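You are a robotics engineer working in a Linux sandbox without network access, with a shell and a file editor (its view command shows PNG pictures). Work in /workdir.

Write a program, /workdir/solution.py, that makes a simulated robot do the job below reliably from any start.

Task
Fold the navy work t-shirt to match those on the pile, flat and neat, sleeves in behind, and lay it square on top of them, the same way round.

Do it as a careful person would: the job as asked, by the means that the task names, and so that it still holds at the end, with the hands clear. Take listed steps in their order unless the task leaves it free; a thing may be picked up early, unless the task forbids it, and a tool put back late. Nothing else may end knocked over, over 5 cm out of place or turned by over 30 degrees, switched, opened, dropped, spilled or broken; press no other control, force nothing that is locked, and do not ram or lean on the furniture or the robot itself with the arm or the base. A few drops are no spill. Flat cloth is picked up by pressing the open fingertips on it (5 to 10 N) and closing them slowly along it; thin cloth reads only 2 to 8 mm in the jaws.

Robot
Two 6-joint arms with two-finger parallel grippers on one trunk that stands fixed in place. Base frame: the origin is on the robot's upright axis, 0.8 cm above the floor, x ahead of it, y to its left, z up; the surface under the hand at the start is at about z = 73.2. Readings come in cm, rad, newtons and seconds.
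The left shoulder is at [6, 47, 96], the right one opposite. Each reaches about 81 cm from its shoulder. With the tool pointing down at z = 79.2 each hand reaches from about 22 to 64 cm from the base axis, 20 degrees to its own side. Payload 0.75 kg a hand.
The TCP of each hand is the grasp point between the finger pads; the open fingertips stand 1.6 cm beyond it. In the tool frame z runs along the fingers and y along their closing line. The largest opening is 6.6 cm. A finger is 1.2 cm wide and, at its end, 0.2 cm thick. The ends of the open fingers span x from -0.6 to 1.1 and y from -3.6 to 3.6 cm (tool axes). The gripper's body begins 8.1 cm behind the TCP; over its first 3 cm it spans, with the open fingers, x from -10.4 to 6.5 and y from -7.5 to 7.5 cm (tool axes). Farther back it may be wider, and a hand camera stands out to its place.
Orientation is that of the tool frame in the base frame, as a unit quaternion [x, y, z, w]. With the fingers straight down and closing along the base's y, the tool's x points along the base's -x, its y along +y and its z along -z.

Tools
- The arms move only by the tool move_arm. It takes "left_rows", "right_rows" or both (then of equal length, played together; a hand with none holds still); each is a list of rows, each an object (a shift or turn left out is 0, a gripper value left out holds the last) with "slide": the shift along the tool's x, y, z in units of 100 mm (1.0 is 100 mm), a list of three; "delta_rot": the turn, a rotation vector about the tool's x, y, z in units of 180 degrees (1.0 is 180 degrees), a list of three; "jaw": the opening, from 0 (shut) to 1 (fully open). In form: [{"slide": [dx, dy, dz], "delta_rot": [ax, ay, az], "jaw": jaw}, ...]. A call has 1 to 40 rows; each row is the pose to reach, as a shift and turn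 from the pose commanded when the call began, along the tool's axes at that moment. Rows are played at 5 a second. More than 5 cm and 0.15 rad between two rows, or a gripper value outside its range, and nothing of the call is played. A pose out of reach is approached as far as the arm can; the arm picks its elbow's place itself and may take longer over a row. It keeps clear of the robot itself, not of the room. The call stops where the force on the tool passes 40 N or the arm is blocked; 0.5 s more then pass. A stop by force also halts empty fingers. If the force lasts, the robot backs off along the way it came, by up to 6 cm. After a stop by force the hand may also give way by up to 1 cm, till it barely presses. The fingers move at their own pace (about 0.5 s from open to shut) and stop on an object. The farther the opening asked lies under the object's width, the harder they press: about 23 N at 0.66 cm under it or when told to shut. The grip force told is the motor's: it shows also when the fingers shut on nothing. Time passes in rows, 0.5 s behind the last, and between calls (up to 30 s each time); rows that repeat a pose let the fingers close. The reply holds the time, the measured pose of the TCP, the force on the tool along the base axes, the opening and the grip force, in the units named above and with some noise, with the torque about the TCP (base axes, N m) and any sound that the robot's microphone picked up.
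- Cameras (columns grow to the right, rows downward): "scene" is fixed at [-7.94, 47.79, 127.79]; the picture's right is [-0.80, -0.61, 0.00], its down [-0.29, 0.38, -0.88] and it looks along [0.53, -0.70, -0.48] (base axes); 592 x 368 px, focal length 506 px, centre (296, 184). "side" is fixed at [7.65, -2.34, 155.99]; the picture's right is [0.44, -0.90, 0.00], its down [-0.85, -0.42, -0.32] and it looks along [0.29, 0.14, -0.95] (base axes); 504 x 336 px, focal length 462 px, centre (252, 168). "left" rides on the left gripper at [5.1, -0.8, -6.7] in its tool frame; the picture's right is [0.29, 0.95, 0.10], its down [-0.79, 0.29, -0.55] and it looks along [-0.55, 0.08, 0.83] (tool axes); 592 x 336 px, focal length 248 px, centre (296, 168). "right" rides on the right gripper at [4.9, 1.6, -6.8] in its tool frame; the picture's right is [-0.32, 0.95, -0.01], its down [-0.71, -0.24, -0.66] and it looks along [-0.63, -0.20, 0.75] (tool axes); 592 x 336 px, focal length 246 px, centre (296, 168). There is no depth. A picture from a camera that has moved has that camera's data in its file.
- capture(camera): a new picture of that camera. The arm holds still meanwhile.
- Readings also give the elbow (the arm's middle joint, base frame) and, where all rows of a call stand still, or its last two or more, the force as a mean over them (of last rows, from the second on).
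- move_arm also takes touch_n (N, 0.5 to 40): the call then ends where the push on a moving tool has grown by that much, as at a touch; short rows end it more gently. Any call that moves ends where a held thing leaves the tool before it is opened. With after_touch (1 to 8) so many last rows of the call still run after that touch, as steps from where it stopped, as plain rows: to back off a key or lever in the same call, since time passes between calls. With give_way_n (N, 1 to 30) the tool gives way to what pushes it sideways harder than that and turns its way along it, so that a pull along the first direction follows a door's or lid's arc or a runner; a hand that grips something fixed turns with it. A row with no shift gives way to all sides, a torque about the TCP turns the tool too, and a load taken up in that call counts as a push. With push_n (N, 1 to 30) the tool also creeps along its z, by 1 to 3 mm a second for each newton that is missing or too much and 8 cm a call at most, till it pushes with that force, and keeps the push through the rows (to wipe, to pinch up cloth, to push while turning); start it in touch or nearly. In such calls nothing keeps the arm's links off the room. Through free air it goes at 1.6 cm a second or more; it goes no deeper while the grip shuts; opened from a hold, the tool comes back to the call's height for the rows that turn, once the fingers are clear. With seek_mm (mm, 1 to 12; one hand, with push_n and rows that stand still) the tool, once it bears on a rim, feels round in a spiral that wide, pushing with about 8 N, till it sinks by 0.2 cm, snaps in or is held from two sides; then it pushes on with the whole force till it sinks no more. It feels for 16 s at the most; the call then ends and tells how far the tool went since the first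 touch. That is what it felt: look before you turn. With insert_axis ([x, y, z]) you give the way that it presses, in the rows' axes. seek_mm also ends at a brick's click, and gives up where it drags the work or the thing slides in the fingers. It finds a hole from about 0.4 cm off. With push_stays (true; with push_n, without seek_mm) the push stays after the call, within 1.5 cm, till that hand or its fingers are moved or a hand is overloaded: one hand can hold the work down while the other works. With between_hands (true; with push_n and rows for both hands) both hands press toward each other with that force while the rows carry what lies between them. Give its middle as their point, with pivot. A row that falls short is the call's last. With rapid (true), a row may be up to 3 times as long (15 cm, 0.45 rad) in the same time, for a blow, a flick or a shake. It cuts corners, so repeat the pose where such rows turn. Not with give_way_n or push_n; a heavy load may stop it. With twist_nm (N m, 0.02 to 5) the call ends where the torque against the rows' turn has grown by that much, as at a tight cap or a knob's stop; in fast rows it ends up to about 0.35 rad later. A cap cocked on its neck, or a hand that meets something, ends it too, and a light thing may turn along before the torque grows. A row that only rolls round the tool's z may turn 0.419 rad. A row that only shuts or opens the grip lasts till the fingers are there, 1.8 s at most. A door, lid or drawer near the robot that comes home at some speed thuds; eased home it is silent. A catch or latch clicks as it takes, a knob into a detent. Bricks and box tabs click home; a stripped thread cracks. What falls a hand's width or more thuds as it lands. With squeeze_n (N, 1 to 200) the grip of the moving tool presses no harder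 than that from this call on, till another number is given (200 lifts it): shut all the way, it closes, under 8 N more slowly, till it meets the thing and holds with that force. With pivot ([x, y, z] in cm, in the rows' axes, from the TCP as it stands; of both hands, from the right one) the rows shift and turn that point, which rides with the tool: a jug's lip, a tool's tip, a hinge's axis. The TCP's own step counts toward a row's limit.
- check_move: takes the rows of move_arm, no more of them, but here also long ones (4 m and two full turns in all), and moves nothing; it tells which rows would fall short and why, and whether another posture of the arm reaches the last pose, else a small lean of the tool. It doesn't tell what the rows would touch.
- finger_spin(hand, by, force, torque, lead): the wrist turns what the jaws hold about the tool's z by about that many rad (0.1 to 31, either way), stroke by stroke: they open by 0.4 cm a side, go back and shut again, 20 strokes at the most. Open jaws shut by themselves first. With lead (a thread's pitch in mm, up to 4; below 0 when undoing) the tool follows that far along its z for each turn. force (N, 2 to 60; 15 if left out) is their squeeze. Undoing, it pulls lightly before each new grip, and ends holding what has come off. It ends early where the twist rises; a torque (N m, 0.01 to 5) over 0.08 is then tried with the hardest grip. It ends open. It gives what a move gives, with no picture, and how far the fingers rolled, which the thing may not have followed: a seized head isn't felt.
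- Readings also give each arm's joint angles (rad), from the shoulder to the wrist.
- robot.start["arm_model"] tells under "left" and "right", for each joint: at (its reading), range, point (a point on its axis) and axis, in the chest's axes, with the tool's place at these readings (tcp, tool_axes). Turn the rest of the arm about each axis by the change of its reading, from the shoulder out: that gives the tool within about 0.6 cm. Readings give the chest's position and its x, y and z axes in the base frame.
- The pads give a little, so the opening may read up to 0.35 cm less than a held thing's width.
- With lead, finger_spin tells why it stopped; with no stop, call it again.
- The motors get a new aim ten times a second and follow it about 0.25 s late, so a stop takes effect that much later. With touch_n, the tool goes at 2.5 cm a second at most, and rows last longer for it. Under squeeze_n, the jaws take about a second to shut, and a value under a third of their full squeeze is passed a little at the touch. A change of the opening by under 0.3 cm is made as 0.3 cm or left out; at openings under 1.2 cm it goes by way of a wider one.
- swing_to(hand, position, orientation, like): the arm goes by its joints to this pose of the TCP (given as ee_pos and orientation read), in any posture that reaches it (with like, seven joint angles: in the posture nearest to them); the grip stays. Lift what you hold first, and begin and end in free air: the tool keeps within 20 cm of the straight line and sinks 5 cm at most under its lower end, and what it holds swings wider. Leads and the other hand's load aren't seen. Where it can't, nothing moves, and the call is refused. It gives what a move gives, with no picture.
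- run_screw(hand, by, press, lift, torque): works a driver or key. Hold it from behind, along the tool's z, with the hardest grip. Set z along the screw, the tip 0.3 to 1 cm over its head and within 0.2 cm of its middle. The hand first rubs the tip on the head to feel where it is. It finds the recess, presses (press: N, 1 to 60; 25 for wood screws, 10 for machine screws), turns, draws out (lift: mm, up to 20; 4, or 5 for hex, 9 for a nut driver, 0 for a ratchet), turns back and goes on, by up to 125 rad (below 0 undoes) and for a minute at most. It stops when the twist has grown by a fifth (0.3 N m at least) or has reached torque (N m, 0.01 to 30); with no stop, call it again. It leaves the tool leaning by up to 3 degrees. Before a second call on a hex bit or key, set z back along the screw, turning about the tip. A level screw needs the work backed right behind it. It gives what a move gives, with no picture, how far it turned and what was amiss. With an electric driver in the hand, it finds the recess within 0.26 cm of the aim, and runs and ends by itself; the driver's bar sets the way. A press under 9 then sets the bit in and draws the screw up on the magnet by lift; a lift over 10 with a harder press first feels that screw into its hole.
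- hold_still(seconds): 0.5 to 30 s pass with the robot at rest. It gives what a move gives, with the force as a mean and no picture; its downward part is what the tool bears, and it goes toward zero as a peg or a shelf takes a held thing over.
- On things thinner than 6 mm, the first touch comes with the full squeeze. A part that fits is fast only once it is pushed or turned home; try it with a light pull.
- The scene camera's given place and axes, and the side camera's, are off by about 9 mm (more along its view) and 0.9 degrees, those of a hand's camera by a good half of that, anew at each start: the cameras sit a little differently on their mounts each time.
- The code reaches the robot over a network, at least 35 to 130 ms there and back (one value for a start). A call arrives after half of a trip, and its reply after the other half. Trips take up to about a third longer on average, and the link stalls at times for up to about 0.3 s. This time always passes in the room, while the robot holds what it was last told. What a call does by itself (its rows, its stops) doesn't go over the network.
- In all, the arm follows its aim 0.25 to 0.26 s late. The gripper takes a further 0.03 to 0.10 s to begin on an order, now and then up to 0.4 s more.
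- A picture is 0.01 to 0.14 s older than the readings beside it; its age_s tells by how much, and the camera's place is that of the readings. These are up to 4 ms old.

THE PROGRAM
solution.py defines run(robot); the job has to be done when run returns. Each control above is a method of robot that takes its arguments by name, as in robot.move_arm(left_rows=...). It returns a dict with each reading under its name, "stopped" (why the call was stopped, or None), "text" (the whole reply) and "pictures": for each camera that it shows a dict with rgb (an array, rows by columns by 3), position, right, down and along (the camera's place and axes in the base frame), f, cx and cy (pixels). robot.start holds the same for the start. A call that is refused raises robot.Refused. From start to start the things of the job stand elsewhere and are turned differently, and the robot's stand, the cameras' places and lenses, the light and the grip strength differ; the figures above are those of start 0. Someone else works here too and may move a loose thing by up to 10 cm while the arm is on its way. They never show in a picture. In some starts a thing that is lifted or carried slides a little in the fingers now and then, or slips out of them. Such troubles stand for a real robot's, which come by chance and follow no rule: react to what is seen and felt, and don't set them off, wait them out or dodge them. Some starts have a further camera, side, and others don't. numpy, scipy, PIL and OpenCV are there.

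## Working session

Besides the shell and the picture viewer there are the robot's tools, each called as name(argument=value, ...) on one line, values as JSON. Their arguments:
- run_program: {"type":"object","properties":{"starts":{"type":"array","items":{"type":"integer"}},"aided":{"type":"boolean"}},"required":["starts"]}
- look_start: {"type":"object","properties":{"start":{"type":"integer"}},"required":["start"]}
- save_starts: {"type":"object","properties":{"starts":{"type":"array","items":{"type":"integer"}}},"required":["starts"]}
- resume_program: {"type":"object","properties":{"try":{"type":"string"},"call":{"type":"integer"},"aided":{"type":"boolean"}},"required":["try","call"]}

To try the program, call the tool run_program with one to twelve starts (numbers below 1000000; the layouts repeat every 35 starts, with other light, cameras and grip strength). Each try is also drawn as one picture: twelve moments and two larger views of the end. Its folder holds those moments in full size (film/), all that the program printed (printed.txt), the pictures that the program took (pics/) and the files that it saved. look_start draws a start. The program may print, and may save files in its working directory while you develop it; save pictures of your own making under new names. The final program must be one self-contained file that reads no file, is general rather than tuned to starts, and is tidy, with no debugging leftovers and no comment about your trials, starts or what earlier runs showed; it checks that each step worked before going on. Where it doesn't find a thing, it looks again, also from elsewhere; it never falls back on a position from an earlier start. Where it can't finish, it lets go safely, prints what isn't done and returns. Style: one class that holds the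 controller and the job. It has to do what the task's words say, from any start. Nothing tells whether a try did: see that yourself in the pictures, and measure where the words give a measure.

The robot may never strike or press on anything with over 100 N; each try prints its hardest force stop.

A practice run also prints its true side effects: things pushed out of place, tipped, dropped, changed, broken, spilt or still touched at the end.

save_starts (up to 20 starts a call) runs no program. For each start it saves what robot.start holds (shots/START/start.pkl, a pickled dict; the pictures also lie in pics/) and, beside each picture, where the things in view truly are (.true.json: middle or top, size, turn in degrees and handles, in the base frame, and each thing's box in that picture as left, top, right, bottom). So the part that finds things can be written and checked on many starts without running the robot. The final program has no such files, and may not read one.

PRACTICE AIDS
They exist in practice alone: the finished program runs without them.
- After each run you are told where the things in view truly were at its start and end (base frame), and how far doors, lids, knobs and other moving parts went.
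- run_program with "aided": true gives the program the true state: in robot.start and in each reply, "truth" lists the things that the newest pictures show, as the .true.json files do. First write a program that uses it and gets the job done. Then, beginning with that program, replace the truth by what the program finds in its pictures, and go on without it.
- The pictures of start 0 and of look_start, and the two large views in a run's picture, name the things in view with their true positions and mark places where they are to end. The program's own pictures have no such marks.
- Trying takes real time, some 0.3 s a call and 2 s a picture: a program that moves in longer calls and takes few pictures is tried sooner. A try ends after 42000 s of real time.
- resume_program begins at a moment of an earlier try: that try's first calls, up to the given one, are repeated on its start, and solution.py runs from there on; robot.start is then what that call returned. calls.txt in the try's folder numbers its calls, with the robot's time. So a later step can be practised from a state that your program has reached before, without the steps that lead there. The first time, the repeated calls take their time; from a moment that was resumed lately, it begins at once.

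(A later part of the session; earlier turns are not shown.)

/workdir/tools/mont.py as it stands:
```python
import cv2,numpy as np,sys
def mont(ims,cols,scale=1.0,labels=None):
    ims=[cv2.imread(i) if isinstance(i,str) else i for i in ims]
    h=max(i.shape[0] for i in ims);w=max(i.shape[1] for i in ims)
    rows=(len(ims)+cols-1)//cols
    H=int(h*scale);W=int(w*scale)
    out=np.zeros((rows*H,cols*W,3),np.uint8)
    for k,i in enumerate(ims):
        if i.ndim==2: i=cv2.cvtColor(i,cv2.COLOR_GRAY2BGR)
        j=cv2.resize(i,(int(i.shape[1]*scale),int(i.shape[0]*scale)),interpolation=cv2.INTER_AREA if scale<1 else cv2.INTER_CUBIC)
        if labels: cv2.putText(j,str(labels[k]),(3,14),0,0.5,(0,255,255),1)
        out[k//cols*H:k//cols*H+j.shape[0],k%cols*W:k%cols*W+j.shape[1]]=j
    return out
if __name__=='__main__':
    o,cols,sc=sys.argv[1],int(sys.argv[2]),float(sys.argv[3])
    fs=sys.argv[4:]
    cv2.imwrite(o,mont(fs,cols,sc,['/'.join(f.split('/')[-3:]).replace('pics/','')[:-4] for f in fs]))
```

```bash
cd /workdir && cat src/5_job.py src/9_debug.py; cat src/var.json; cat tools/build.sh tools/sum.sh
```

```text
    # ---------------------------------------------------------------- the job

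    def survey(self):
        """Looks over the table from many sides, calibrates on that, measures table and pile, and finds the shirt."""
        self.mark('survey')  #D
        views = []
        for hand in HANDS:
            self.swing(hand, (30, 45 * SIDE[hand], 113.4), attitude(0.), 0.)
            views.append(self.shoot(hand))
        fixed = [self.shoot(camera) for camera in ('scene', 'side') if camera in self.robot.start['pictures']]
        for hand in HANDS:
            for x, y, z, yaw, lean in ((35, 35, 116.4, -45., 0.), (42, 30, 114.4, -90., 0.), (42, 20, 104.4, -90., 15.),
                                       (34, 12, 104.4, 0., 15.), (39.5, 8, 93.5, 0., 20.), (41.5, 40, 108.4, 0., 15.)):
                yaw *= SIDE[hand]
                self.swing(hand, (x, y * SIDE[hand], z), attitude(yaw, lean, yaw + 180), yaw)
                views.append(self.shoot(hand))
        if not self.calibrate(views + fixed):
            raise Setback('the pictures do not fit together')
        self.edge = self.find_edge(views)
        if abs(self.edge.deriv()(0)) > 0.4:
            raise Setback('the table stands so far askew that the hands cannot lay the shirt out on it')
        try:
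            self.measure_pile(views[1:2] + views[-6:])
        except Setback:
            self.search(self.measure_pile, {'right': (42, -42)}, {'right': (56, -42)})
        self.home = self.pile
        cloth, bare, _ = self.chart(views)
        free = places(cv2.erode(np.uint8(bare), disk(3.5)))
        spot = free[np.linalg.norm(free - (36, -22), axis=1).argmin()]
        top = self.feel(offset(self.pile[0], self.pile[1], -8), 4)
        self.table = self.feel(spot, 0)
        self.height = top - self.table
        log('table', self.table, 'height', self.height, 'edge', self.edge.c); self.truth()  #D
        return places(self.beside_pile(cloth)).mean(0)

    def find_pile(self, middle, angle, height=2.5):
        """Looks where the pile is, starting from where it should be."""
        views = []
        for ahead, left, enough in ((-7, -2, 0.8), (3, -2, 0.6), (-2, -14, 0.35)):
            views += self.look({'right': offset(middle, angle, ahead, left)}, 44)
            *pose, fit = self.match_pile(views, middle, angle, height)
            log('pile', pose[0], '%.1f fit %.2f' % (pose[1], fit)); self.truth(0)  #D
            if fit > enough:
                self.pile = tuple(pose)
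                return
        raise Setback('the pile is not in sight')

    def stroke(self, start, end):
        """The way (x, y, yaw) of finger tips that push the pile along an arc between two poses, and its cost."""
        shift, turn = end[0] - start[0], end[1] - start[1]
        way = wrap(bearing(shift) - start[1] - turn / 2 - 45) + 45
        lever = FRICTION_RADIUS ** 2 * np.radians(turn) * np.sinc(turn / 360) / (np.linalg.norm(shift) + 0.01)
        face = 90 * round(way / 90)
        back, half = self.size[::-1 if face % 180 else 1] / 2 + (2 * (face == 180), 0)
        ahead, left = heading(way - face)
        aside = -(lever + back * left) / ahead
        grip = offset((0, 0), face, -back, np.clip(aside, 4.5 - half, half - 4.5))
        poses = [arc(start, end, t) for t in np.linspace(0, 1, 7)]
        path = np.array([(*offset(*pose, *grip), pose[1] + face) for pose in poses])
        out = path[:, :2] - SHOULDER['right'][:2]
        faults = [abs(aside) - half + 3.5, (abs(way - face) - 28) / 3, np.linalg.norm(out, axis=1).max() - 60,
                  27 - path[:, 0].min(), path[:, 1].max() + 7, (abs(bearing(out.T) - path[:, 2]).max() - 160) / 3]
        length = np.linalg.norm(np.diff(path[:, :2], axis=0), axis=1).sum()
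        return path, 10 + length + length ** 2 / 30 + abs(way - face) / 5 + 30 * np.maximum(faults, 0).sum()

    def next_stroke(self, goal, slack):
        """Of the cheapest one or two strokes that push the pile near a pose: the first one's end and way, and their cost."""
        shift, turn = goal[0] - self.pile[0], goal[1] - self.pile[1]
        plans = []
        for miss in slack * np.array(list(itertools.product(np.linspace(-1, 1, 5), repeat=3))):
            end = goal[0] + miss[:2], goal[1] + 3 * miss[2]
            path, cost = self.stroke(self.pile, end)
            plans.append((end, path, cost + 12 * np.sum((miss / slack) ** 2)))
        for *aside, share in itertools.product(range(-12, 13, 2), range(-12, 13, 2), (0.2, 0.35, 0.5, 0.65, 0.8)):
            via = goal[0] - shift / 2 + aside, goal[1] - share * turn
            if abs(aside[1]) < abs(shift[1]) / 2 + 3 and via[0][0] > self.edge(via[0][1]) + 17:
                path, cost = self.stroke(self.pile, via)
                plans.append((via, path, cost + self.stroke(via, goal)[1]))
        return min(plans, key=lambda plan: plan[2])

    def push_pile(self, end, path, height):
        """Pushes the pile by its side with the open fingers, and looks where it has got to."""
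        log('stroke', self.pile, end, path[[0, -1]].ravel())  #D
        first, last = (offset(p, p[2], -2.5 - height / 2) for p in path[[0, -1]])
        self.go({'right': [(*first, 18, path[0, 2]), (*first, 1.7)]}, jaw=1)
        self.go({'right': [(*offset(p, p[2], 0.5), 1.7, p[2]) for p in path]}, step=2.5)
        self.go({'right': [(*last, 3), (*last, 18)]})
        self.find_pile(*end, height)

    def draw_pile(self, place):
        """Draws the pile straight to a place, with the finger tips on its top, and looks where it has got to."""
        log('draw', self.pile, place)  #D
        lead = unit(place - self.pile[0])
        self.press({'right': (self.pile[0] + 9 * lead, 0.)}, self.height, jaw=0.6, level=False)
        self.go({'right': [(*place + 10 * lead, self.aim['right'][0][2] - self.table)]}, step=2.5)
        self.go({'right': [(*place + 10 * lead, 14)]})
        self.find_pile(place, self.pile[1])

    def make_room(self):
        """Draws the pile aside if it stands where the shirt is to be laid out, or too far off to be pushed from there."""
        self.mark('room')  #D
        (x, y), angle = self.pile
        leftmost = y + abs(heading(angle))[::-1] @ self.size / 2
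        if x > 53 or leftmost > -23.5:
            self.draw_pile(np.array([max(min(x, 47), self.edge(y) + 18), y - max(leftmost + 27, 0)]))

    def docked(self):
        """Whether the pile stands where both hands reach it."""
        shift = offset(*self.pile, -self.size[0] / 2) - offset(*DOCK, -self.size[0] / 2)
        return np.hypot(np.linalg.norm(shift) / 4.5, (self.pile[1] - DOCK[1]) / 17) < 1

    def fetch_pile(self, pin):
        """Slides the pile to where both hands reach it, while the left hand keeps the shirt in its place."""
        self.mark('fetch')  #D
        untouched = self.pile is self.home
        self.find_pile(*self.pile)
        if untouched and not self.at_home():
            self.home = self.pile
        if self.docked():
            return
        self.press({'left': (pin, 20.)}, level=False)
        for _ in range(8):
            end, path, cost = self.next_stroke((DOCK[0] - (1.5, 0), DOCK[1] - 3), 2.5)
            log('cost %.0f' % cost)  #D
            if cost < 60 + 2.5 * np.linalg.norm(DOCK[0] - self.pile[0]):
                self.push_pile(end, path, 2.5)
            else:
                self.draw_pile(DOCK[0] - (3, (self.pile[1] - DOCK[1]) / 3.5))
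            if self.docked():
                self.go({'left': [(*pin, 12)]})
                return
        raise Setback('the pile does not slide to where both hands reach it')

    def at_home(self):
        return np.linalg.norm(self.home[0] - self.pile[0]) < 2.5 and abs(self.home[1] - self.pile[1]) < 10

    def return_pile(self):
        """Pushes the pile back to where it stood."""
        self.mark('return')  #D
        for _ in range(8):
            if self.home is None or self.at_home():
                return
            self.push_pile(*self.next_stroke(self.home, 1.2)[:2], 5)
        raise Setback('it does not slide there')

    def over(self, place, height):
        """The point at that height over a place, or higher where the pile is in the way."""
        gap = max(abs(local(place, *self.pile)) - self.size / 2)
        return *place, max(height, (self.height + 2.5) * (gap < 5))

    def find_hem(self, heap):
        """The corners of the hem, and the views that show them. A corner too near the robot is first drawn out."""
        sights = {h: heap + (-8, 14 * SIDE[h]) for h in HANDS}
        views, corners = self.search(self.hem_corners, sights)
        for h in HANDS:
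            if corners[h][0] < 19.4:
                log('corners', corners); self.truth()  #D
                spot, way = np.array([20.7, corners[h][1] - 1.2 * SIDE[h]]), np.array([3.8, 6. * SIDE[h]])
                self.press({h: (spot, 0.)}, views=views)
                self.go({h: [(*spot + way, self.aim[h][0][2] - self.table), (*spot + way, 10)]}, step=2)
                drawn = corners[h] + way
                views, corners = self.search(self.hem_corners, sights)
                if np.linalg.norm(corners[h] - drawn) > 4.5:
                    corners[h] = drawn
        log('corners', corners); self.truth()  #D
        return views, corners

    def spread(self, heap):
        """Lifts the shirt by the corners of its hem, and lays its lower half flat and face up, the hem farthest."""
        self.mark('spread')  #D
        views, corners = self.find_hem(heap)
        yaw = bearing(corners['left'] - corners['right']) - 90
        self.pinch({h: (offset(corners[h], yaw, max(0.6, 20.3 - corners[h][0]), -0.4 * SIDE[h]), yaw) for h in HANDS},
                   views, 0.6, (0.12, 12))
        drop, axis = np.array([max(25., self.edge(8) + 2), 8.]), -5.
        length = min(47, 73.5 - drop[0])

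        def both(points, twist):
            return {h: [(*self.over(offset(drop, axis, ahead, (HEM / 2 - 1) * SIDE[h]), z),
                         axis + twist * SIDE[h] * np.clip((70 - z) / 25, 0, 1)) for ahead, z in points] for h in HANDS}

        self.carry(both([(9, 35), (2, 70), (0, 72)], 0), hold=2)
        self.carry(both([(0, 59), (0, length + 0.5), (length - 4, 4), (length, 2)], 80), step=3.5)
        self.let_go({h: np.array([0.5, 0.5 * SIDE[h]]) for h in HANDS})
        return {h: offset(drop, axis, length, HEM / 2 * SIDE[h]) for h in HANDS}

    def fold_in_half(self, corners):
        """Lifts the shirt at the middle of each side, and lays it down with its lower half beneath."""
        self.mark('half')  #D
        sights = [{h: corners[h] - (back, inward * SIDE[h]) for h in HANDS} for back, inward in ((14, 2), (36, 6))]
        views, ends = self.search(lambda seen: self.waist(seen, corners), *sights)
        self.spy(); self.truth()  #D
        self.pinch({h: (ends[h], -90. * SIDE[h]) for h in HANDS}, views, 0.7, (0.2, 1.5))
        half, taut = np.linalg.norm(ends['left'] - ends['right']) / 2, 1.6
        neck, axis = np.array([32., -5.]), 14.

        def both(points):
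            return {h: [(*self.over(offset(neck, axis, ahead, (half + more) * SIDE[h]), z), axis - 90 * SIDE[h])
                        for ahead, more, z in points] for h in HANDS}

        self.carry(both([(6, 0, 18), (-3, taut, 40), (-5, taut, 42)]), hold=2)
        self.spy('scene')  #D
        self.carry(both([(-4.5, taut, 36.5), (4.5, taut, 28), (29, taut, 3.2), (33, taut, 2), (35, 0.4, 1.7)]), step=3.5)
        self.let_go({h: np.array([0.5, 0.5 * SIDE[h]]) for h in HANDS})
        return neck, axis

    def fold_sides(self, pose):
        """Hangs the shirt from one fold line, and lays it on the pile, out and back, so that both sides end up beneath."""
        self.mark('sides')  #D
        neck, axis = pose
        corner = offset(neck, axis, 35.5, HEM / 2)
        sights = {'left': corner - (8, 6), 'right': offset(neck, axis, 14, 1)}
        shoulder, waist = self.search(lambda seen: (self.shoulder(seen, neck, axis), self.fold_end(seen, corner)), sights)[1]
        self.spy(); self.truth()  #D
        length = np.linalg.norm(waist - shoulder)
        chest = shoulder + np.clip(2 * (length + var('win', 2.5) - 28.3), 0, 3) * unit(waist - shoulder)
        self.fetch_pile(shoulder + (1.5, -2))
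        self.mark('sides')  #D
        views, waist = self.search(lambda seen: self.fold_end(seen, corner), sights)
        self.spy(); self.truth()  #D
        axis = bearing(waist - shoulder)
        log('span', length, np.linalg.norm(waist - shoulder), 'axis', axis)  #D
        self.go({'left': [(*waist - (4, 0), 16, axis - 180)]})
        chest = self.pinch({'left': (waist, self.easy_yaw('left', waist, axis - 180)),
                            'right': (chest, self.easy_yaw('right', chest, axis))},
                           views, 1., (0.45, 1.5), inward={'right': 1.5 * heading(axis)})['right']
        spare = np.linalg.norm(chest - shoulder)
        span = length - spare + 1.4
        start, end = (chest + waist) / 2, offset(*self.pile, var('win', 2.5) / 2 - 2.4 - spare / 2, 2.8 - self.size[1] / 2)
        out = self.pile[1] + 90
        stages = [(start + t * (end - start), axis + k * (out + 90 - axis), z)
                  for t, k, z in ((0.1, 0.15, 20), (0.3, 0.4, 54 + self.height), (1, 1, 55 + self.height))]

        def aside(hand, z):
            return SIDE[hand] * (span + z / 32) / 2

        self.carry({h: [(*offset(middle, angle, aside(h, z)), z, angle - 180 * (h == 'left'))
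                        for middle, angle, z in stages] for h in HANDS}, hold=3)
        self.spy('side', 'scene'); self.truth()  #D
        width = {'left': self.size[1] + 0.8, 'right': self.size[1] - 0.6}

        def both(points):
            return {h: [np.r_[offset(end, out, ahead + k * width[h], aside(h, z + k * width[h]) - 2 * k),
                              z + k * width[h] + self.height] for k, ahead, z in points] for h in HANDS}

        self.carry(both([(0, 4, 52), (1, 4, -5), (1, -7, -0.5), (1, -12, -6), (0, 4, 5.5)]), step=3.2)
        self.carry({h: [way[0] + self.lag(h) * (1, 1, 0.6)] for h, way in both([(0, 0, 3.3)]).items()}, step=2.5)
        self.spy('side', 'scene')  #D
        self.let_go({h: offset((0, 0), out, -1.5, 0.7 * SIDE[h]) for h in HANDS})
        self.go({'left': [(30, 30, 30, 0)], 'right': [(*self.aim['right'][0][:2], 26, 30)]})

    def inspect(self):
        """Checks that the shirt lies square on the pile, print up and the same way round, with nothing sticking out."""
        self.mark('check')  #D
        views = [view for ahead in (-7, 7) for view in self.look({'right': offset(*self.pile, ahead)}, 44)]
        cloth, bare, marks = self.chart(views, self.height + 1.5)
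        line = self.outline(cloth)
        line = line[sample(cv2.dilate(np.uint8(bare), disk(1)), line) > 0]
        beyond = (abs(local(line, *self.pile)) - self.size / 2).max(initial=0)
        middle, angle, fit = self.match([(marks, self.print)], *self.pile, 0.7)
        log('inspect beyond %.1f fit %.2f angle %.1f' % (beyond, fit, angle - self.pile[1]), local(middle, *self.pile)); self.spy('side', 'scene'); self.truth()  #D
        if beyond > 3.5 or fit < 0.3 or np.linalg.norm(middle - self.pile[0]) > 4:
            raise Setback('it does not lie square on the pile')

    def stand_back(self):
        """Lays down what the hands still hold, and lifts them clear."""
        holding = [h for h in HANDS if self.holds(h)]
        self.go({h: [(*self.aim[h][0][:2], max(self.aim[h][0][2] - self.table, 0 if h in holding else 15))] for h in HANDS})
        if holding:
            self.go({h: [self.over(np.maximum(self.aim[h][0][:2], (45, -45)), 3)] for h in holding})
            self.let_go(dict.fromkeys(holding, np.zeros(2)))
        self.go({h: [(32, 30 * SIDE[h], 30, 0)] for h in HANDS}, jaw=1)

    def fold(self):
        """The steps in their order. Each hands on what it knows of the shirt, and starts anew if the shirt is moved."""
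        known = self.survey()
        self.make_room()
        for step in (self.spread, self.fold_in_half, self.fold_sides):
            for last in (False, False, False, True):
                try:
                    known = step(known)
                    break
                except Moved:
                    if last:
                        raise
        self.inspect()

    def run(self):
        for part, failure in ((self.fold, 'The shirt is not neatly folded on the pile'),
                              (self.stand_back, 'The hands are not clear'),
                              (self.return_pile, 'The pile is not back in its place'),
                              (self.stand_back, 'The hands are not clear')):
            try:
                part()
            except (Setback, self.robot.Refused) as trouble:
                print(f'{failure}: {trouble}.')
                log('TROUBLE', trouble); self.spy('side', 'left', 'right')  #D
        self.spy('side', 'scene'); self.truth()  #D


def run(robot):
    ShirtFolder(robot).run()


import os, pickle, time, traceback, json
np.set_printoptions(precision=2, suppress=True, linewidth=160)
LIVE = '/runs/' in os.getcwd() or 'mock' in os.getcwd()
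LOG = open('log.txt', 'w') if LIVE else None
def log(*a): print(*a, file=LOG, flush=True)
START = int(os.getcwd().split('start')[-1].split('_')[0]) if 'start' in os.getcwd() else -1
_V = json.load(open('/workdir/src/var.json')) if os.path.exists('/workdir/src/var.json') else {}
VAR = {**_V.get('all', {}), **_V.get(str(START), {})}
def var(name, default): return VAR.get(name, default)


class Tap:
    def __init__(s, robot): s.r = robot; s.start = robot.start; s.Refused = robot.Refused; s.n = 0; s.things = {}; s.see(robot.start)
    def see(s, r):
        for t in sorted(r.get('truth') or [], key=lambda t: t.get('centre', [0, 0, 0])[2]): s.things[t['name'][:4]] = t
        low = sorted([t for t in r.get('truth') or [] if t['name'][:4] == 'fold'], key=lambda t: t['centre'][2])
        if len(low) > 1: s.things['low'] = low[0]
    def __getattr__(s, k):
        def f(**kw):
            r = getattr(s.r, k)(**kw); s.n += 1; s.see(r); return r
        return f


class Debug(ShirtFolder):
    def __init__(s, robot):
        s.t0 = time.time(); s.views = []; s.nshow = 0; s.stage = ''; s.im = None; s.out = ''
        super().__init__(Tap(robot))
    def mark(s, name):
        s.stage = name; log(f'=== {name} t={s.state["time_s"]:.1f} real={time.time()-s.t0:.0f} #{s.robot.n}')
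        if var('stop', '') == name: raise KeyboardInterrupt
    def rep(s, what, hands):
        o = f"[{time.time()-s.t0:5.0f} t={s.state['time_s']:.1f} #{s.robot.n}] {s.state['stopped'] or ''}"
        for h in hands:
            o += f" | {h[0]} {(s.tip(h)-s.table*UP).round(1)} e={(-s.lag(h)).round(1)} ln={np.degrees(np.arccos(min(1,-s.aim[h][1][2,2]))):.0f} F={np.round(s.state[h+'_force']).astype(int)} w={s.state[h+'_gripper_width']}/{s.state[h+'_grip_force']:.0f}"
        log(' '.join(o.split()))
    def keep(s, view, cam):
        view.update(cam=cam, n=s.robot.n, stage=s.stage, things=dict(s.robot.things))
        os.makedirs('v', exist_ok=True)
        pickle.dump(dict(view={k: v for k, v in view.items() if k != 'rgb'}, me={k: v for k, v in vars(s).items() if k not in ('robot', 'state', 'views', 'im')}), open(f'v/{s.robot.n:03d}_{cam}.pkl', 'wb'))
    def spy(s, *cams):
        for c in cams or ('side',):
            if c in s.robot.start['pictures']: s.shoot(c)
    def truth(s, shirt=1):
        t = s.robot.things.get('navy', {}) if shirt else {}; p = s.robot.things.get('fold', {})
        log('truth', *[f'{k}={t[k]}'.replace(', ', ',') for k in t if k not in ('name', 'box')], 'pile', p.get('centre'), p.get('yaw', -90) + 90, 'low', *s.robot.things.get('low', {}).get('centre', ()), s.robot.things.get('low', {}).get('yaw', -90) + 90)
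    def show(s, views, height, cloth, light):
        S = W = 0
        for v in views[-4:]:
            im = s.flatten(v, np.float32(v['rgb']), height); n, l = s.colours(v, height)
            if l.sum() < 50: continue
            w = (n | l) / (1 + (((np.indices(n.shape)[::-1].transpose(1, 2, 0) * CELL + ORIGIN - v['position'][:2]) ** 2).sum(2) / 200)) ** 6 + 1e-9 * (im.sum(2) > 0)
            S = S + im / np.median(im[l][::9], 0) * w[..., None]; W = W + w
        im = np.uint8(255 * np.clip(1.5 * S / (W + 1e-20)[..., None], 0, 1))[..., ::-1].copy()
        im[cloth & ~ndimage.binary_erosion(cloth)] = (0, 200, 0)
        s.im = im; s.nshow += 1; s.dots([])
    def dots(s, pts, colour=(0, 0, 255), closed=False):
        P = [tuple(np.rint((np.asarray(p)[:2] - ORIGIN) / CELL).astype(int).tolist()) for p in pts]
        if closed: cv2.polylines(s.im, [np.array(P)], True, colour, 1)
        else:
            for p in P: cv2.circle(s.im, p, 2, colour, -1)
        cv2.imwrite(f'{s.out}c{s.nshow:02d}_{s.stage}.png', s.im.transpose(1, 0, 2)[::-1, ::-1])


def run(robot):
    job = Debug(robot); log('VAR', VAR)
    try: job.run()
    except KeyboardInterrupt: pass
    except Exception: log(traceback.format_exc()); raise
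{"220":{"win":3.2},"292":{"win":3.2},"159":{"win":3.2},"203":{"win":3.2},"352":{"win":3.2}}
#!/bin/bash
# build.sh [final]
cd /workdir
if [ "$1" = final ]; then cat src/[1-8]_*.py | grep -v '#D$' > solution.py; else cat src/[1-9]_*.py > solution.py; fi
cat src/[1-9]_*.py > /workdir/tools/dbg.py
python3 -m py_compile solution.py
#!/bin/bash
# sum.sh RUN : key lines, edges, packet picture
cd /workdir; S=$(ls -d runs/$1_start* | sed 's/.*start//' | sort -n)
for s in $S; do echo -n "#$s "; grep -h '^VAR {.[a-z]\|^PINCH\|^span\|^inspect\|^SEARCH\|^TROUBLE\|^table\|^moved [a-z]* [1-9]\|Error' runs/$1_start$s/log.txt | tr -d "'{}:,()[]" | sed 's/left //; s/right //; s/\([0-9]\.[0-9][0-9]\)[0-9]*/\1/g; s/PINCH \(...\)[a-z]*/\1/; s/^table.*edge *[^ ]* */edge /; s/\(0\.[0-9]*\) \([0-9]*\)\.[0-9]\b/\1\/\2/g; s/^span [^ ]*/len/; s/inspect beyond\( [^ ]*\).*/bey\1/' | tr '\n' ';'; echo; done
python3 tools/edges.py $1 | cut -c1-${W:-82}
python3 tools/pk.py ${C:-4} $(for s in $S; do echo $1_$s:check:right:0; done)
```

```bash
cd /workdir && tools/sum.sh 038; cat tools/pk.py | head -40; cat /tmp/h.py
```

```text
#49 TROUBLE the table stands so far askew that the hands cannot lay the shirt out on it;
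#54 TROUBLE the table stands so far askew that the hands cannot lay the shirt out on it;
#84 edge 17.8 ;spr 0 0.22/24 0.17/24;hal 0 0.34/24 0.39/6;len 24.69 axis 17.13;sid 0 0.7/15 0.67/9;bey 1.3;
#94 edge 22.8;spr 0 0.22/19 0.25/6;spr 1 0.22/19;moved 914 depth 4.8;moved 906 depth 4.7;moved 860 depth 4.7;moved 916 depth 4.8;TROUBLE the shirt keeps being moved;
#159 VAR win 3.2;edge 19.8 ;spr 0 0.23/33 0.21/33;hal 0 0.32/33 0.4/9;len 25.21 axis 17.66;sid 0 0.61/24 0.61/21;bey 1.4;
#203 VAR win 3.2;edge 17.33;spr 0 0.2/33 0.17/32;hal 0 0.44/10 0.37/13;len 23.32 axis 24.86;sid 0 0.54/33 0.58/21;bey 1.5;
#215 edge 16.6;spr 0 0.21/33 0.19/33;hal 0 0.32/33 0.61/3;len 27.36 axis 17.78;sid 0 0.63/17 0.5/32;bey 4.1;TROUBLE it does not lie square on the pile;
#220 VAR win 3.2;edge 17.2;spr 0 0.26/23 0.2/23;hal 0 0.39/23 0.35/24;len 27.69 axis 22.01;sid 0 0.72/14 0.52/24;bey 3.9;TROUBLE it does not lie square on the pile;
#256 edge 29.5 ;spr 0 0.23/22 0.23/22;hal 0 0.39/21 0.35/22;len 28.23 axis 17.87;sid 0 0.66/14 0.62/13;bey 1.6;
#276 edge 16.88;spr 0 0.27/32 0.2/33;hal 0 0.4/9 0.45/4;len 25.81 axis 22.84;sid 0 0.68/22 0.46/20;bey 1.5;
#292 VAR win 3.2;edge 18.03;spr 0 0.0/26 0.15/33;spr 1 0.0/25;spr 2 0.34/5;hal 0 0.34/32 0.57/4;len 20.32 axis 6.26;sid 0 0.57/23 0.53/32;bey 2.0;
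#352 VAR win 3.2;edge 22.  ;spr 0 0.2/22 0.17/23;hal 0 0.4/23 0.4/23;len 25.86 axis 15.65;sid 0 0.66/14 0.49/23;bey 2.1;
      left(col mid fold)  right(col mid fold) bottom(l r) tips(l r) print x y a | 
  84  14.7  13.9  12.8 -14.1 -13.8 -13.5 -17.5 -17.1  17.1  17.0  -0.6   0.9   1.4
 159  15.0  15.0  14.8 -14.5   nan   nan -18.0 -16.9  17.4  18.3  -0.4   1.2   4.9
 203  15.2  14.9  13.8 -14.3 -14.1 -13.4 -18.2 -17.3  16.4  17.2  -0.5   2.6   6.1
 215  13.6  15.1   nan -13.9 -14.2   nan -18.4 -18.7  18.2  18.7   0.4   0.7   6.4
 220  15.2  15.3   nan -14.4 -14.5   nan -21.3   nan  17.5  18.3   0.4   0.9  -1.4
 256  14.6  15.3  14.7 -13.6 -14.0   nan -19.2 -18.4  18.4  18.1   0.6   0.6  -1.4
 276  14.7  15.3  14.5 -14.1 -14.5 -14.3 -17.9 -17.8  16.7  17.1  -0.2   1.2   0.9
 292  15.4  14.5  13.6 -13.6 -13.7 -13.8 -16.2 -16.7  16.6  18.3  -2.8   0.5   2.4
 352  13.8  14.2  14.0 -14.5 -15.7   nan -19.7 -17.5  17.3  18.3   0.1   1.1  -1.6
mean  14.7  15.0  14.0 -14.1 -14.1 -13.6 -18.2 -17.4  17.3  18.3  -0.2   0.9   1.4
 std   0.6   0.5   0.6   0.3   0.6   0.4   1.4   0.7   0.7   0.6   1.0   0.6   3.0
# pk.py cols RUN:STAGE:CAM[:index] ... : packet seen from above in the true pile's frame, with the pile's true box
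import sys,cv2,numpy as np
sys.path.insert(0,'/workdir/tools')
from crop import load,grid
from scipy.spatial.transform import Rotation
def view(v,c,yaw,z,res=7,H=25):
    me=v['me'];ch=v['levers']@me['errors'];ax=Rotation.from_rotvec(ch[:3]).apply([v['right'],v['down'],v['along']])
    K=np.array([[v['f'],0,v['cx']],[0,v['f'],v['cy']],[0,0,1]]);a=np.radians(yaw)
    u=np.array([np.cos(a),np.sin(a),0]);w=np.array([-np.sin(a),np.cos(a),0])
    P=np.c_[-w/res,-u/res,np.r_[c[:2],z]+H*(u+w)-v['position']-ch[3:]]
    im=cv2.warpPerspective(v['rgb'],K@ax@P,(2*H*res,2*H*res),flags=cv2.INTER_CUBIC|cv2.WARP_INVERSE_MAP)
    im=np.uint8(np.clip(im[...,::-1]*(330/np.percentile(v['rgb'].reshape(-1,3),90,axis=0)[::-1]),0,255)).copy()
    cv2.rectangle(im,(int((H-14.3)*res),int((H-18.6)*res)),(int((H+14.3)*res),int((H+18.6)*res)),(0,0,255),1)
    return im
if __name__=='__main__':
    ims=[]
    for s in sys.argv[2:]:
        r,st,c,*i=s.split(':');V=load(r.replace('_','_start',1),st,[c])
        if not V:continue
        v=V[int(i[0]) if i else -1];p=v['things']['fold']
        im=view(v,np.array(p['centre']),p['yaw']+90,p['centre'][2]+2.2);cv2.putText(im,r+' '+c,(2,12),0,0.45,(0,0,255),1);ims.append(im)
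    grid(ims,int(sys.argv[1]))
import sys;sys.path.insert(0,'/workdir/tools')
from crop import *
from mont import mont
# views of a box round the pile / hanging shirt from the fixed cameras
def proj(v,P):
    ch=v['levers']@v['me']['errors'];ax=Rotation.from_rotvec(ch[:3]).apply([v['right'],v['down'],v['along']]);q=(np.array(P)-v['position']-ch[3:])@ax.T
    return q[:,:2]/q[:,2:]*v['f']+[v['cx'],v['cy']]
ims=[];lab=[]
for s in sys.argv[3:]:
    r,c,i=s.split(':');V=load(r.replace('_','_start'),'sides',[c])
    if not V: continue
    v=V[int(i)];m=v['me'];im=np.float32(v['rgb'][...,::-1]);im=np.uint8(255*np.clip(im/np.percentile(im,97),0,1)**0.6)
    ims.append(cv2.resize(im,(560,350)));lab.append(s)
cv2.imwrite('/workdir/view/a.png',mont(ims,int(sys.argv[1]),float(sys.argv[2]),lab))
```

View /workdir/view/a.png

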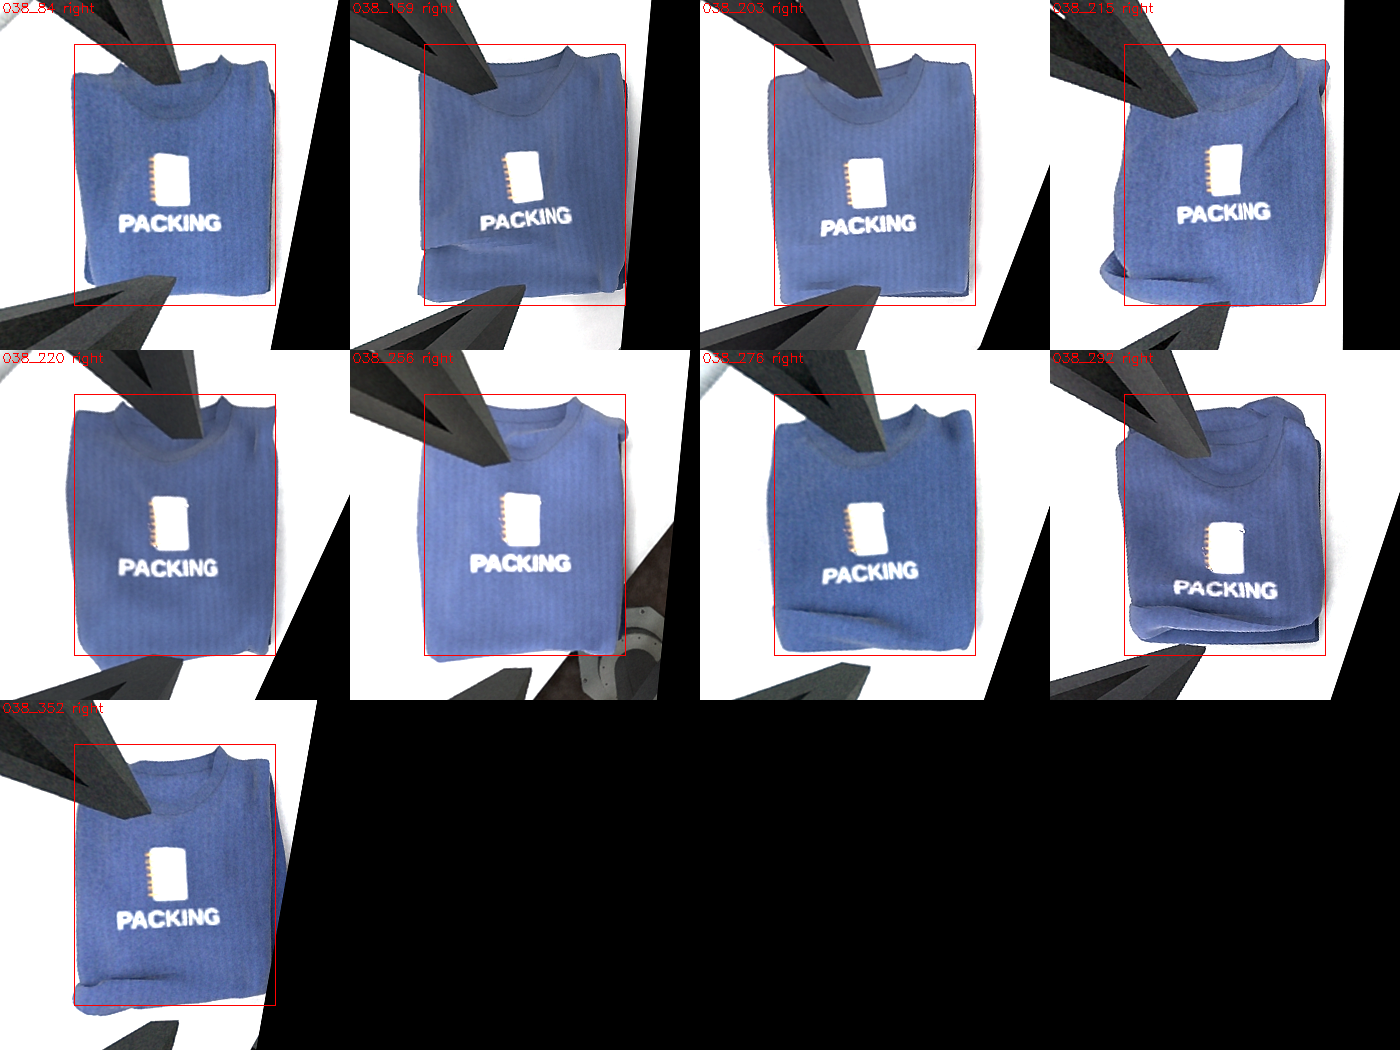

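```bash
cd /workdir && cp /tmp/h.py tools/h.py; python3 tools/h.py 2 1.3 038_215:scene:0 038_256:scene:0 038_159:scene:0 038_203:scene:0; grep -A40 '^span' runs/038_start215/log.txt | cut -c1-200
```

```text
span 26.866008963991185 27.364376894940715 axis 17.78466941530586
[ 1241 t=147.8 #108] | l [57.7 18.9 14.9] e=[-0.4 0.1 -1.1] ln=6 F=[-7 4 -1] w=6.59/0
[ 1242 t=149.8 #109] | l [59.5 18.4 10. ] e=[-0.1 0.3 -0.8] ln=14 F=[0 0 1] w=6.59/0 | r [33.3 9. 8.8] e=[-0.3 -0.4 -1.3] ln=21 F=[-4 -7 0] w=6.59/0
moved left 0 depth 0.2
moved right 0 depth 0.0
[ 1248 t=151.0 #112] | l [61.4 19. 1.1] e=[-0.7 0.2 -1.1] ln=19 F=[-7 4 2] w=6.59/0 | r [38.3 10.6 1.7] e=[ 0.1 -0.3 -1. ] ln=37 F=[0 1 2] w=6.59/0
[ 1268 t=152.2 #113] | l [62.2 18.6 -0.2] e=[-0.4 -0.1 -0.5] ln=19 F=[-7 3 5] w=6.59/0 | r [38.5 11. 1.1] e=[ 0.4 -0.2 0.3] ln=37 F=[-2 -7 11] w=6.59/0
[ 1284 t=152.9 #114] | l [62.4 18.6 -0.2] e=[-0.3 -0.2 -0.2] ln=19 F=[-6 3 8] w=6.59/0
[ 1335 t=155.1 #115] | l [62.7 18.5 -0.2] e=[ 0. -0.2 -0.2] ln=19 F=[-3 2 6] w=0.65/19 | r [38.6 11.1 1.2] e=[ 0.5 -0. 0.4] ln=37 F=[ 1 -1 9] w=0.55/33
[ 1363 t=156.3 #116] | l [61.8 19. 0.5] e=[-0.8 0.3 -2.5] ln=19 F=[ 7 -5 -3] w=0.63/18 | r [38.2 10.5 1.4] e=[ 0.1 -0.7 -2.4] ln=37 F=[3 7 0] w=0.5/32
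PINCH sides 0 {'left': (0.63, 17.6), 'right': (0.5, 32.5)}
[ 1504 t=163.7 #117] | l [ 29.7 -12.9 56.6] e=[ 1. -0.2 -1.9] ln=78 F=[ 2 -1 0] w=0.53/33 | r [ 43.1 -34.8 57.8] e=[-0.3 1.7 -0.6] ln=36 F=[-4 5 -4] w=0.48/34
truth pile None 0 low 0
[ 1646 t=171.2 #120] | l [ 32.5 -10.8 8. ] e=[ 0. 0.5 -0.9] ln=16 F=[-2 4 0] w=0.53/33 | r [ 45.7 -33.2 7.7] e=[-0.6 0.5 -1.2] ln=0 F=[ 4 3 -1] w=0.46/33
[ 1667 t=172.2 #121] | l [ 29.4 -13.3 6.2] e=[ 0.3 0.6 -1.1] ln=18 F=[-1 4 1] w=0.53/33 | r [ 43. -35.6 6.6] e=[-0.6 0.7 -0.9] ln=0 F=[ 3 3 -2] w=0.46/33
[ 1695 t=174.1 #124] | l [ 27.4 -13.3 12.2] e=[-0. 0.9 -3.1] ln=20 F=[ 1 -2 -2] w=2.94/0 | r [ 41.9 -37.6 14.1] e=[-0.7 0.1 -1.4] ln=0 F=[-1 0 -2] w=2.96/0
[ 1698 t=177.3 #125] | l [29.8 29.8 29.6] e=[-0.2 -0.2 -0.4] ln=0 F=[ 2 -2 1] w=2.94/0 | r [ 42.1 -37.6 24.4] e=[-0.5 0. -1.6] ln=0 F=[ 0 0 -2] w=2.96/0
=== check t=177.3 real=1698 #125
[ 1699 t=179.1 #126] | r [ 37.2 -19.6 35.1] e=[ 0.1 0.3 -0.9] ln=10 F=[-5 -4 -3] w=6.57/0
[ 1700 t=180.5 #128] | r [ 43.3 -29.8 34.8] e=[ 0.1 0.1 -1.2] ln=10 F=[-1 0 -1] w=6.57/0
inspect beyond 4.1 fit 0.67 angle 0.6 [0.8  0.62]
truth pile None 0 low 0
TROUBLE it does not lie square on the pile
[ 1703 t=182.2 #135] | l [29.7 29.9 29.6] e=[-0.3 -0.1 -0.4] ln=0 F=[ 2 -2 1] w=2.94/0 | r [ 43.4 -29.7 34.8] e=[ 0.1 0.2 -1.2] ln=0 F=[4 4 2] w=6.57/0
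[ 1704 t=183.5 #136] | l [31.5 30.1 29.4] e=[-0.5 0.1 -0.6] ln=0 F=[-2 2 -2] w=6.59/0 | r [ 32.4 -30.4 29.4] e=[ 0.4 -0.4 -0.6] ln=0 F=[3 1 1] w=6.57/0
=== return t=183.5 real=1704 #136
stroke (array([ 46.5 , -20.75]), np.float64(-58.3)) (array([ 52.36, -29.61]), np.float64(-32.71251907348633)) [ 33.81  -7.67 -58.3   35.27 -23.3  -32.71]
[ 1706 t=187.0 #137] | r [31.1 -3.6 1.5] e=[-0.1 -0.2 -0.2] ln=0 F=[0 1 1] w=6.57/0
[ 1752 t=190.8 #138] | r [ 35. -23.5 0.7] e=[-0.7 0. -1. ] ln=0 F=[ 1 4 -2] w=6.57/0
[ 1769 t=192.5 #139] | r [ 30.5 -21.1 16.7] e=[-0.6 -0.5 -1.3] ln=0 F=[ 0 0 -2] w=6.57/0
[ 1770 t=194.9 #140] | r [ 38.5 -30.8 35.2] e=[-0.1 0.1 -0.8] ln=10 F=[-5 -1 -2] w=6.57/0
pile [ 55.06 -30.56] -43.3 fit 0.78
truth pile None 0 low 0
[ 1772 t=196.7 #142] | r [ 46.5 -34.8 35. ] e=[ 0. 0.3 -1. ] ln=10 F=[-5 -1 -3] w=6.57/0
pile [ 55.06 -30.56] -43.3 fit 1.00
truth pile None 0 low 0
stroke (array([ 55.06, -30.56]), np.float64(-43.31251907348633)) (array([ 46.23, -46.48]), np.float64(-7.125038146972656)) [  60.84  -17.1  -133.31   42.94  -32.2   -97.13]
[ 1778 t=203.0 #144] | r [ 64. -13.9 0.8] e=[-0.3 -0.5 -0.9] ln=24 F=[1 1 1] w=6.57/0
[ 1831 t=206.8 #145] | r [ 42.4 -32.7 0.6] e=[-0.5 0. -1.1] ln=0 F=[ 3 2 -2] w=6.57/0
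[ 1847 t=208.6 #146] | r [ 43.1 -27.9 16.2] e=[-0.5 -0.6 -1.8] ln=0 F=[ 0 0 -2] w=6.57/0
[ 1849 t=211.9 #147] | r [ 34.6 -47.2 35.1] e=[ 0.1 0.3 -0.9] ln=15 F=[-1 0 -2] w=6.57/0
```

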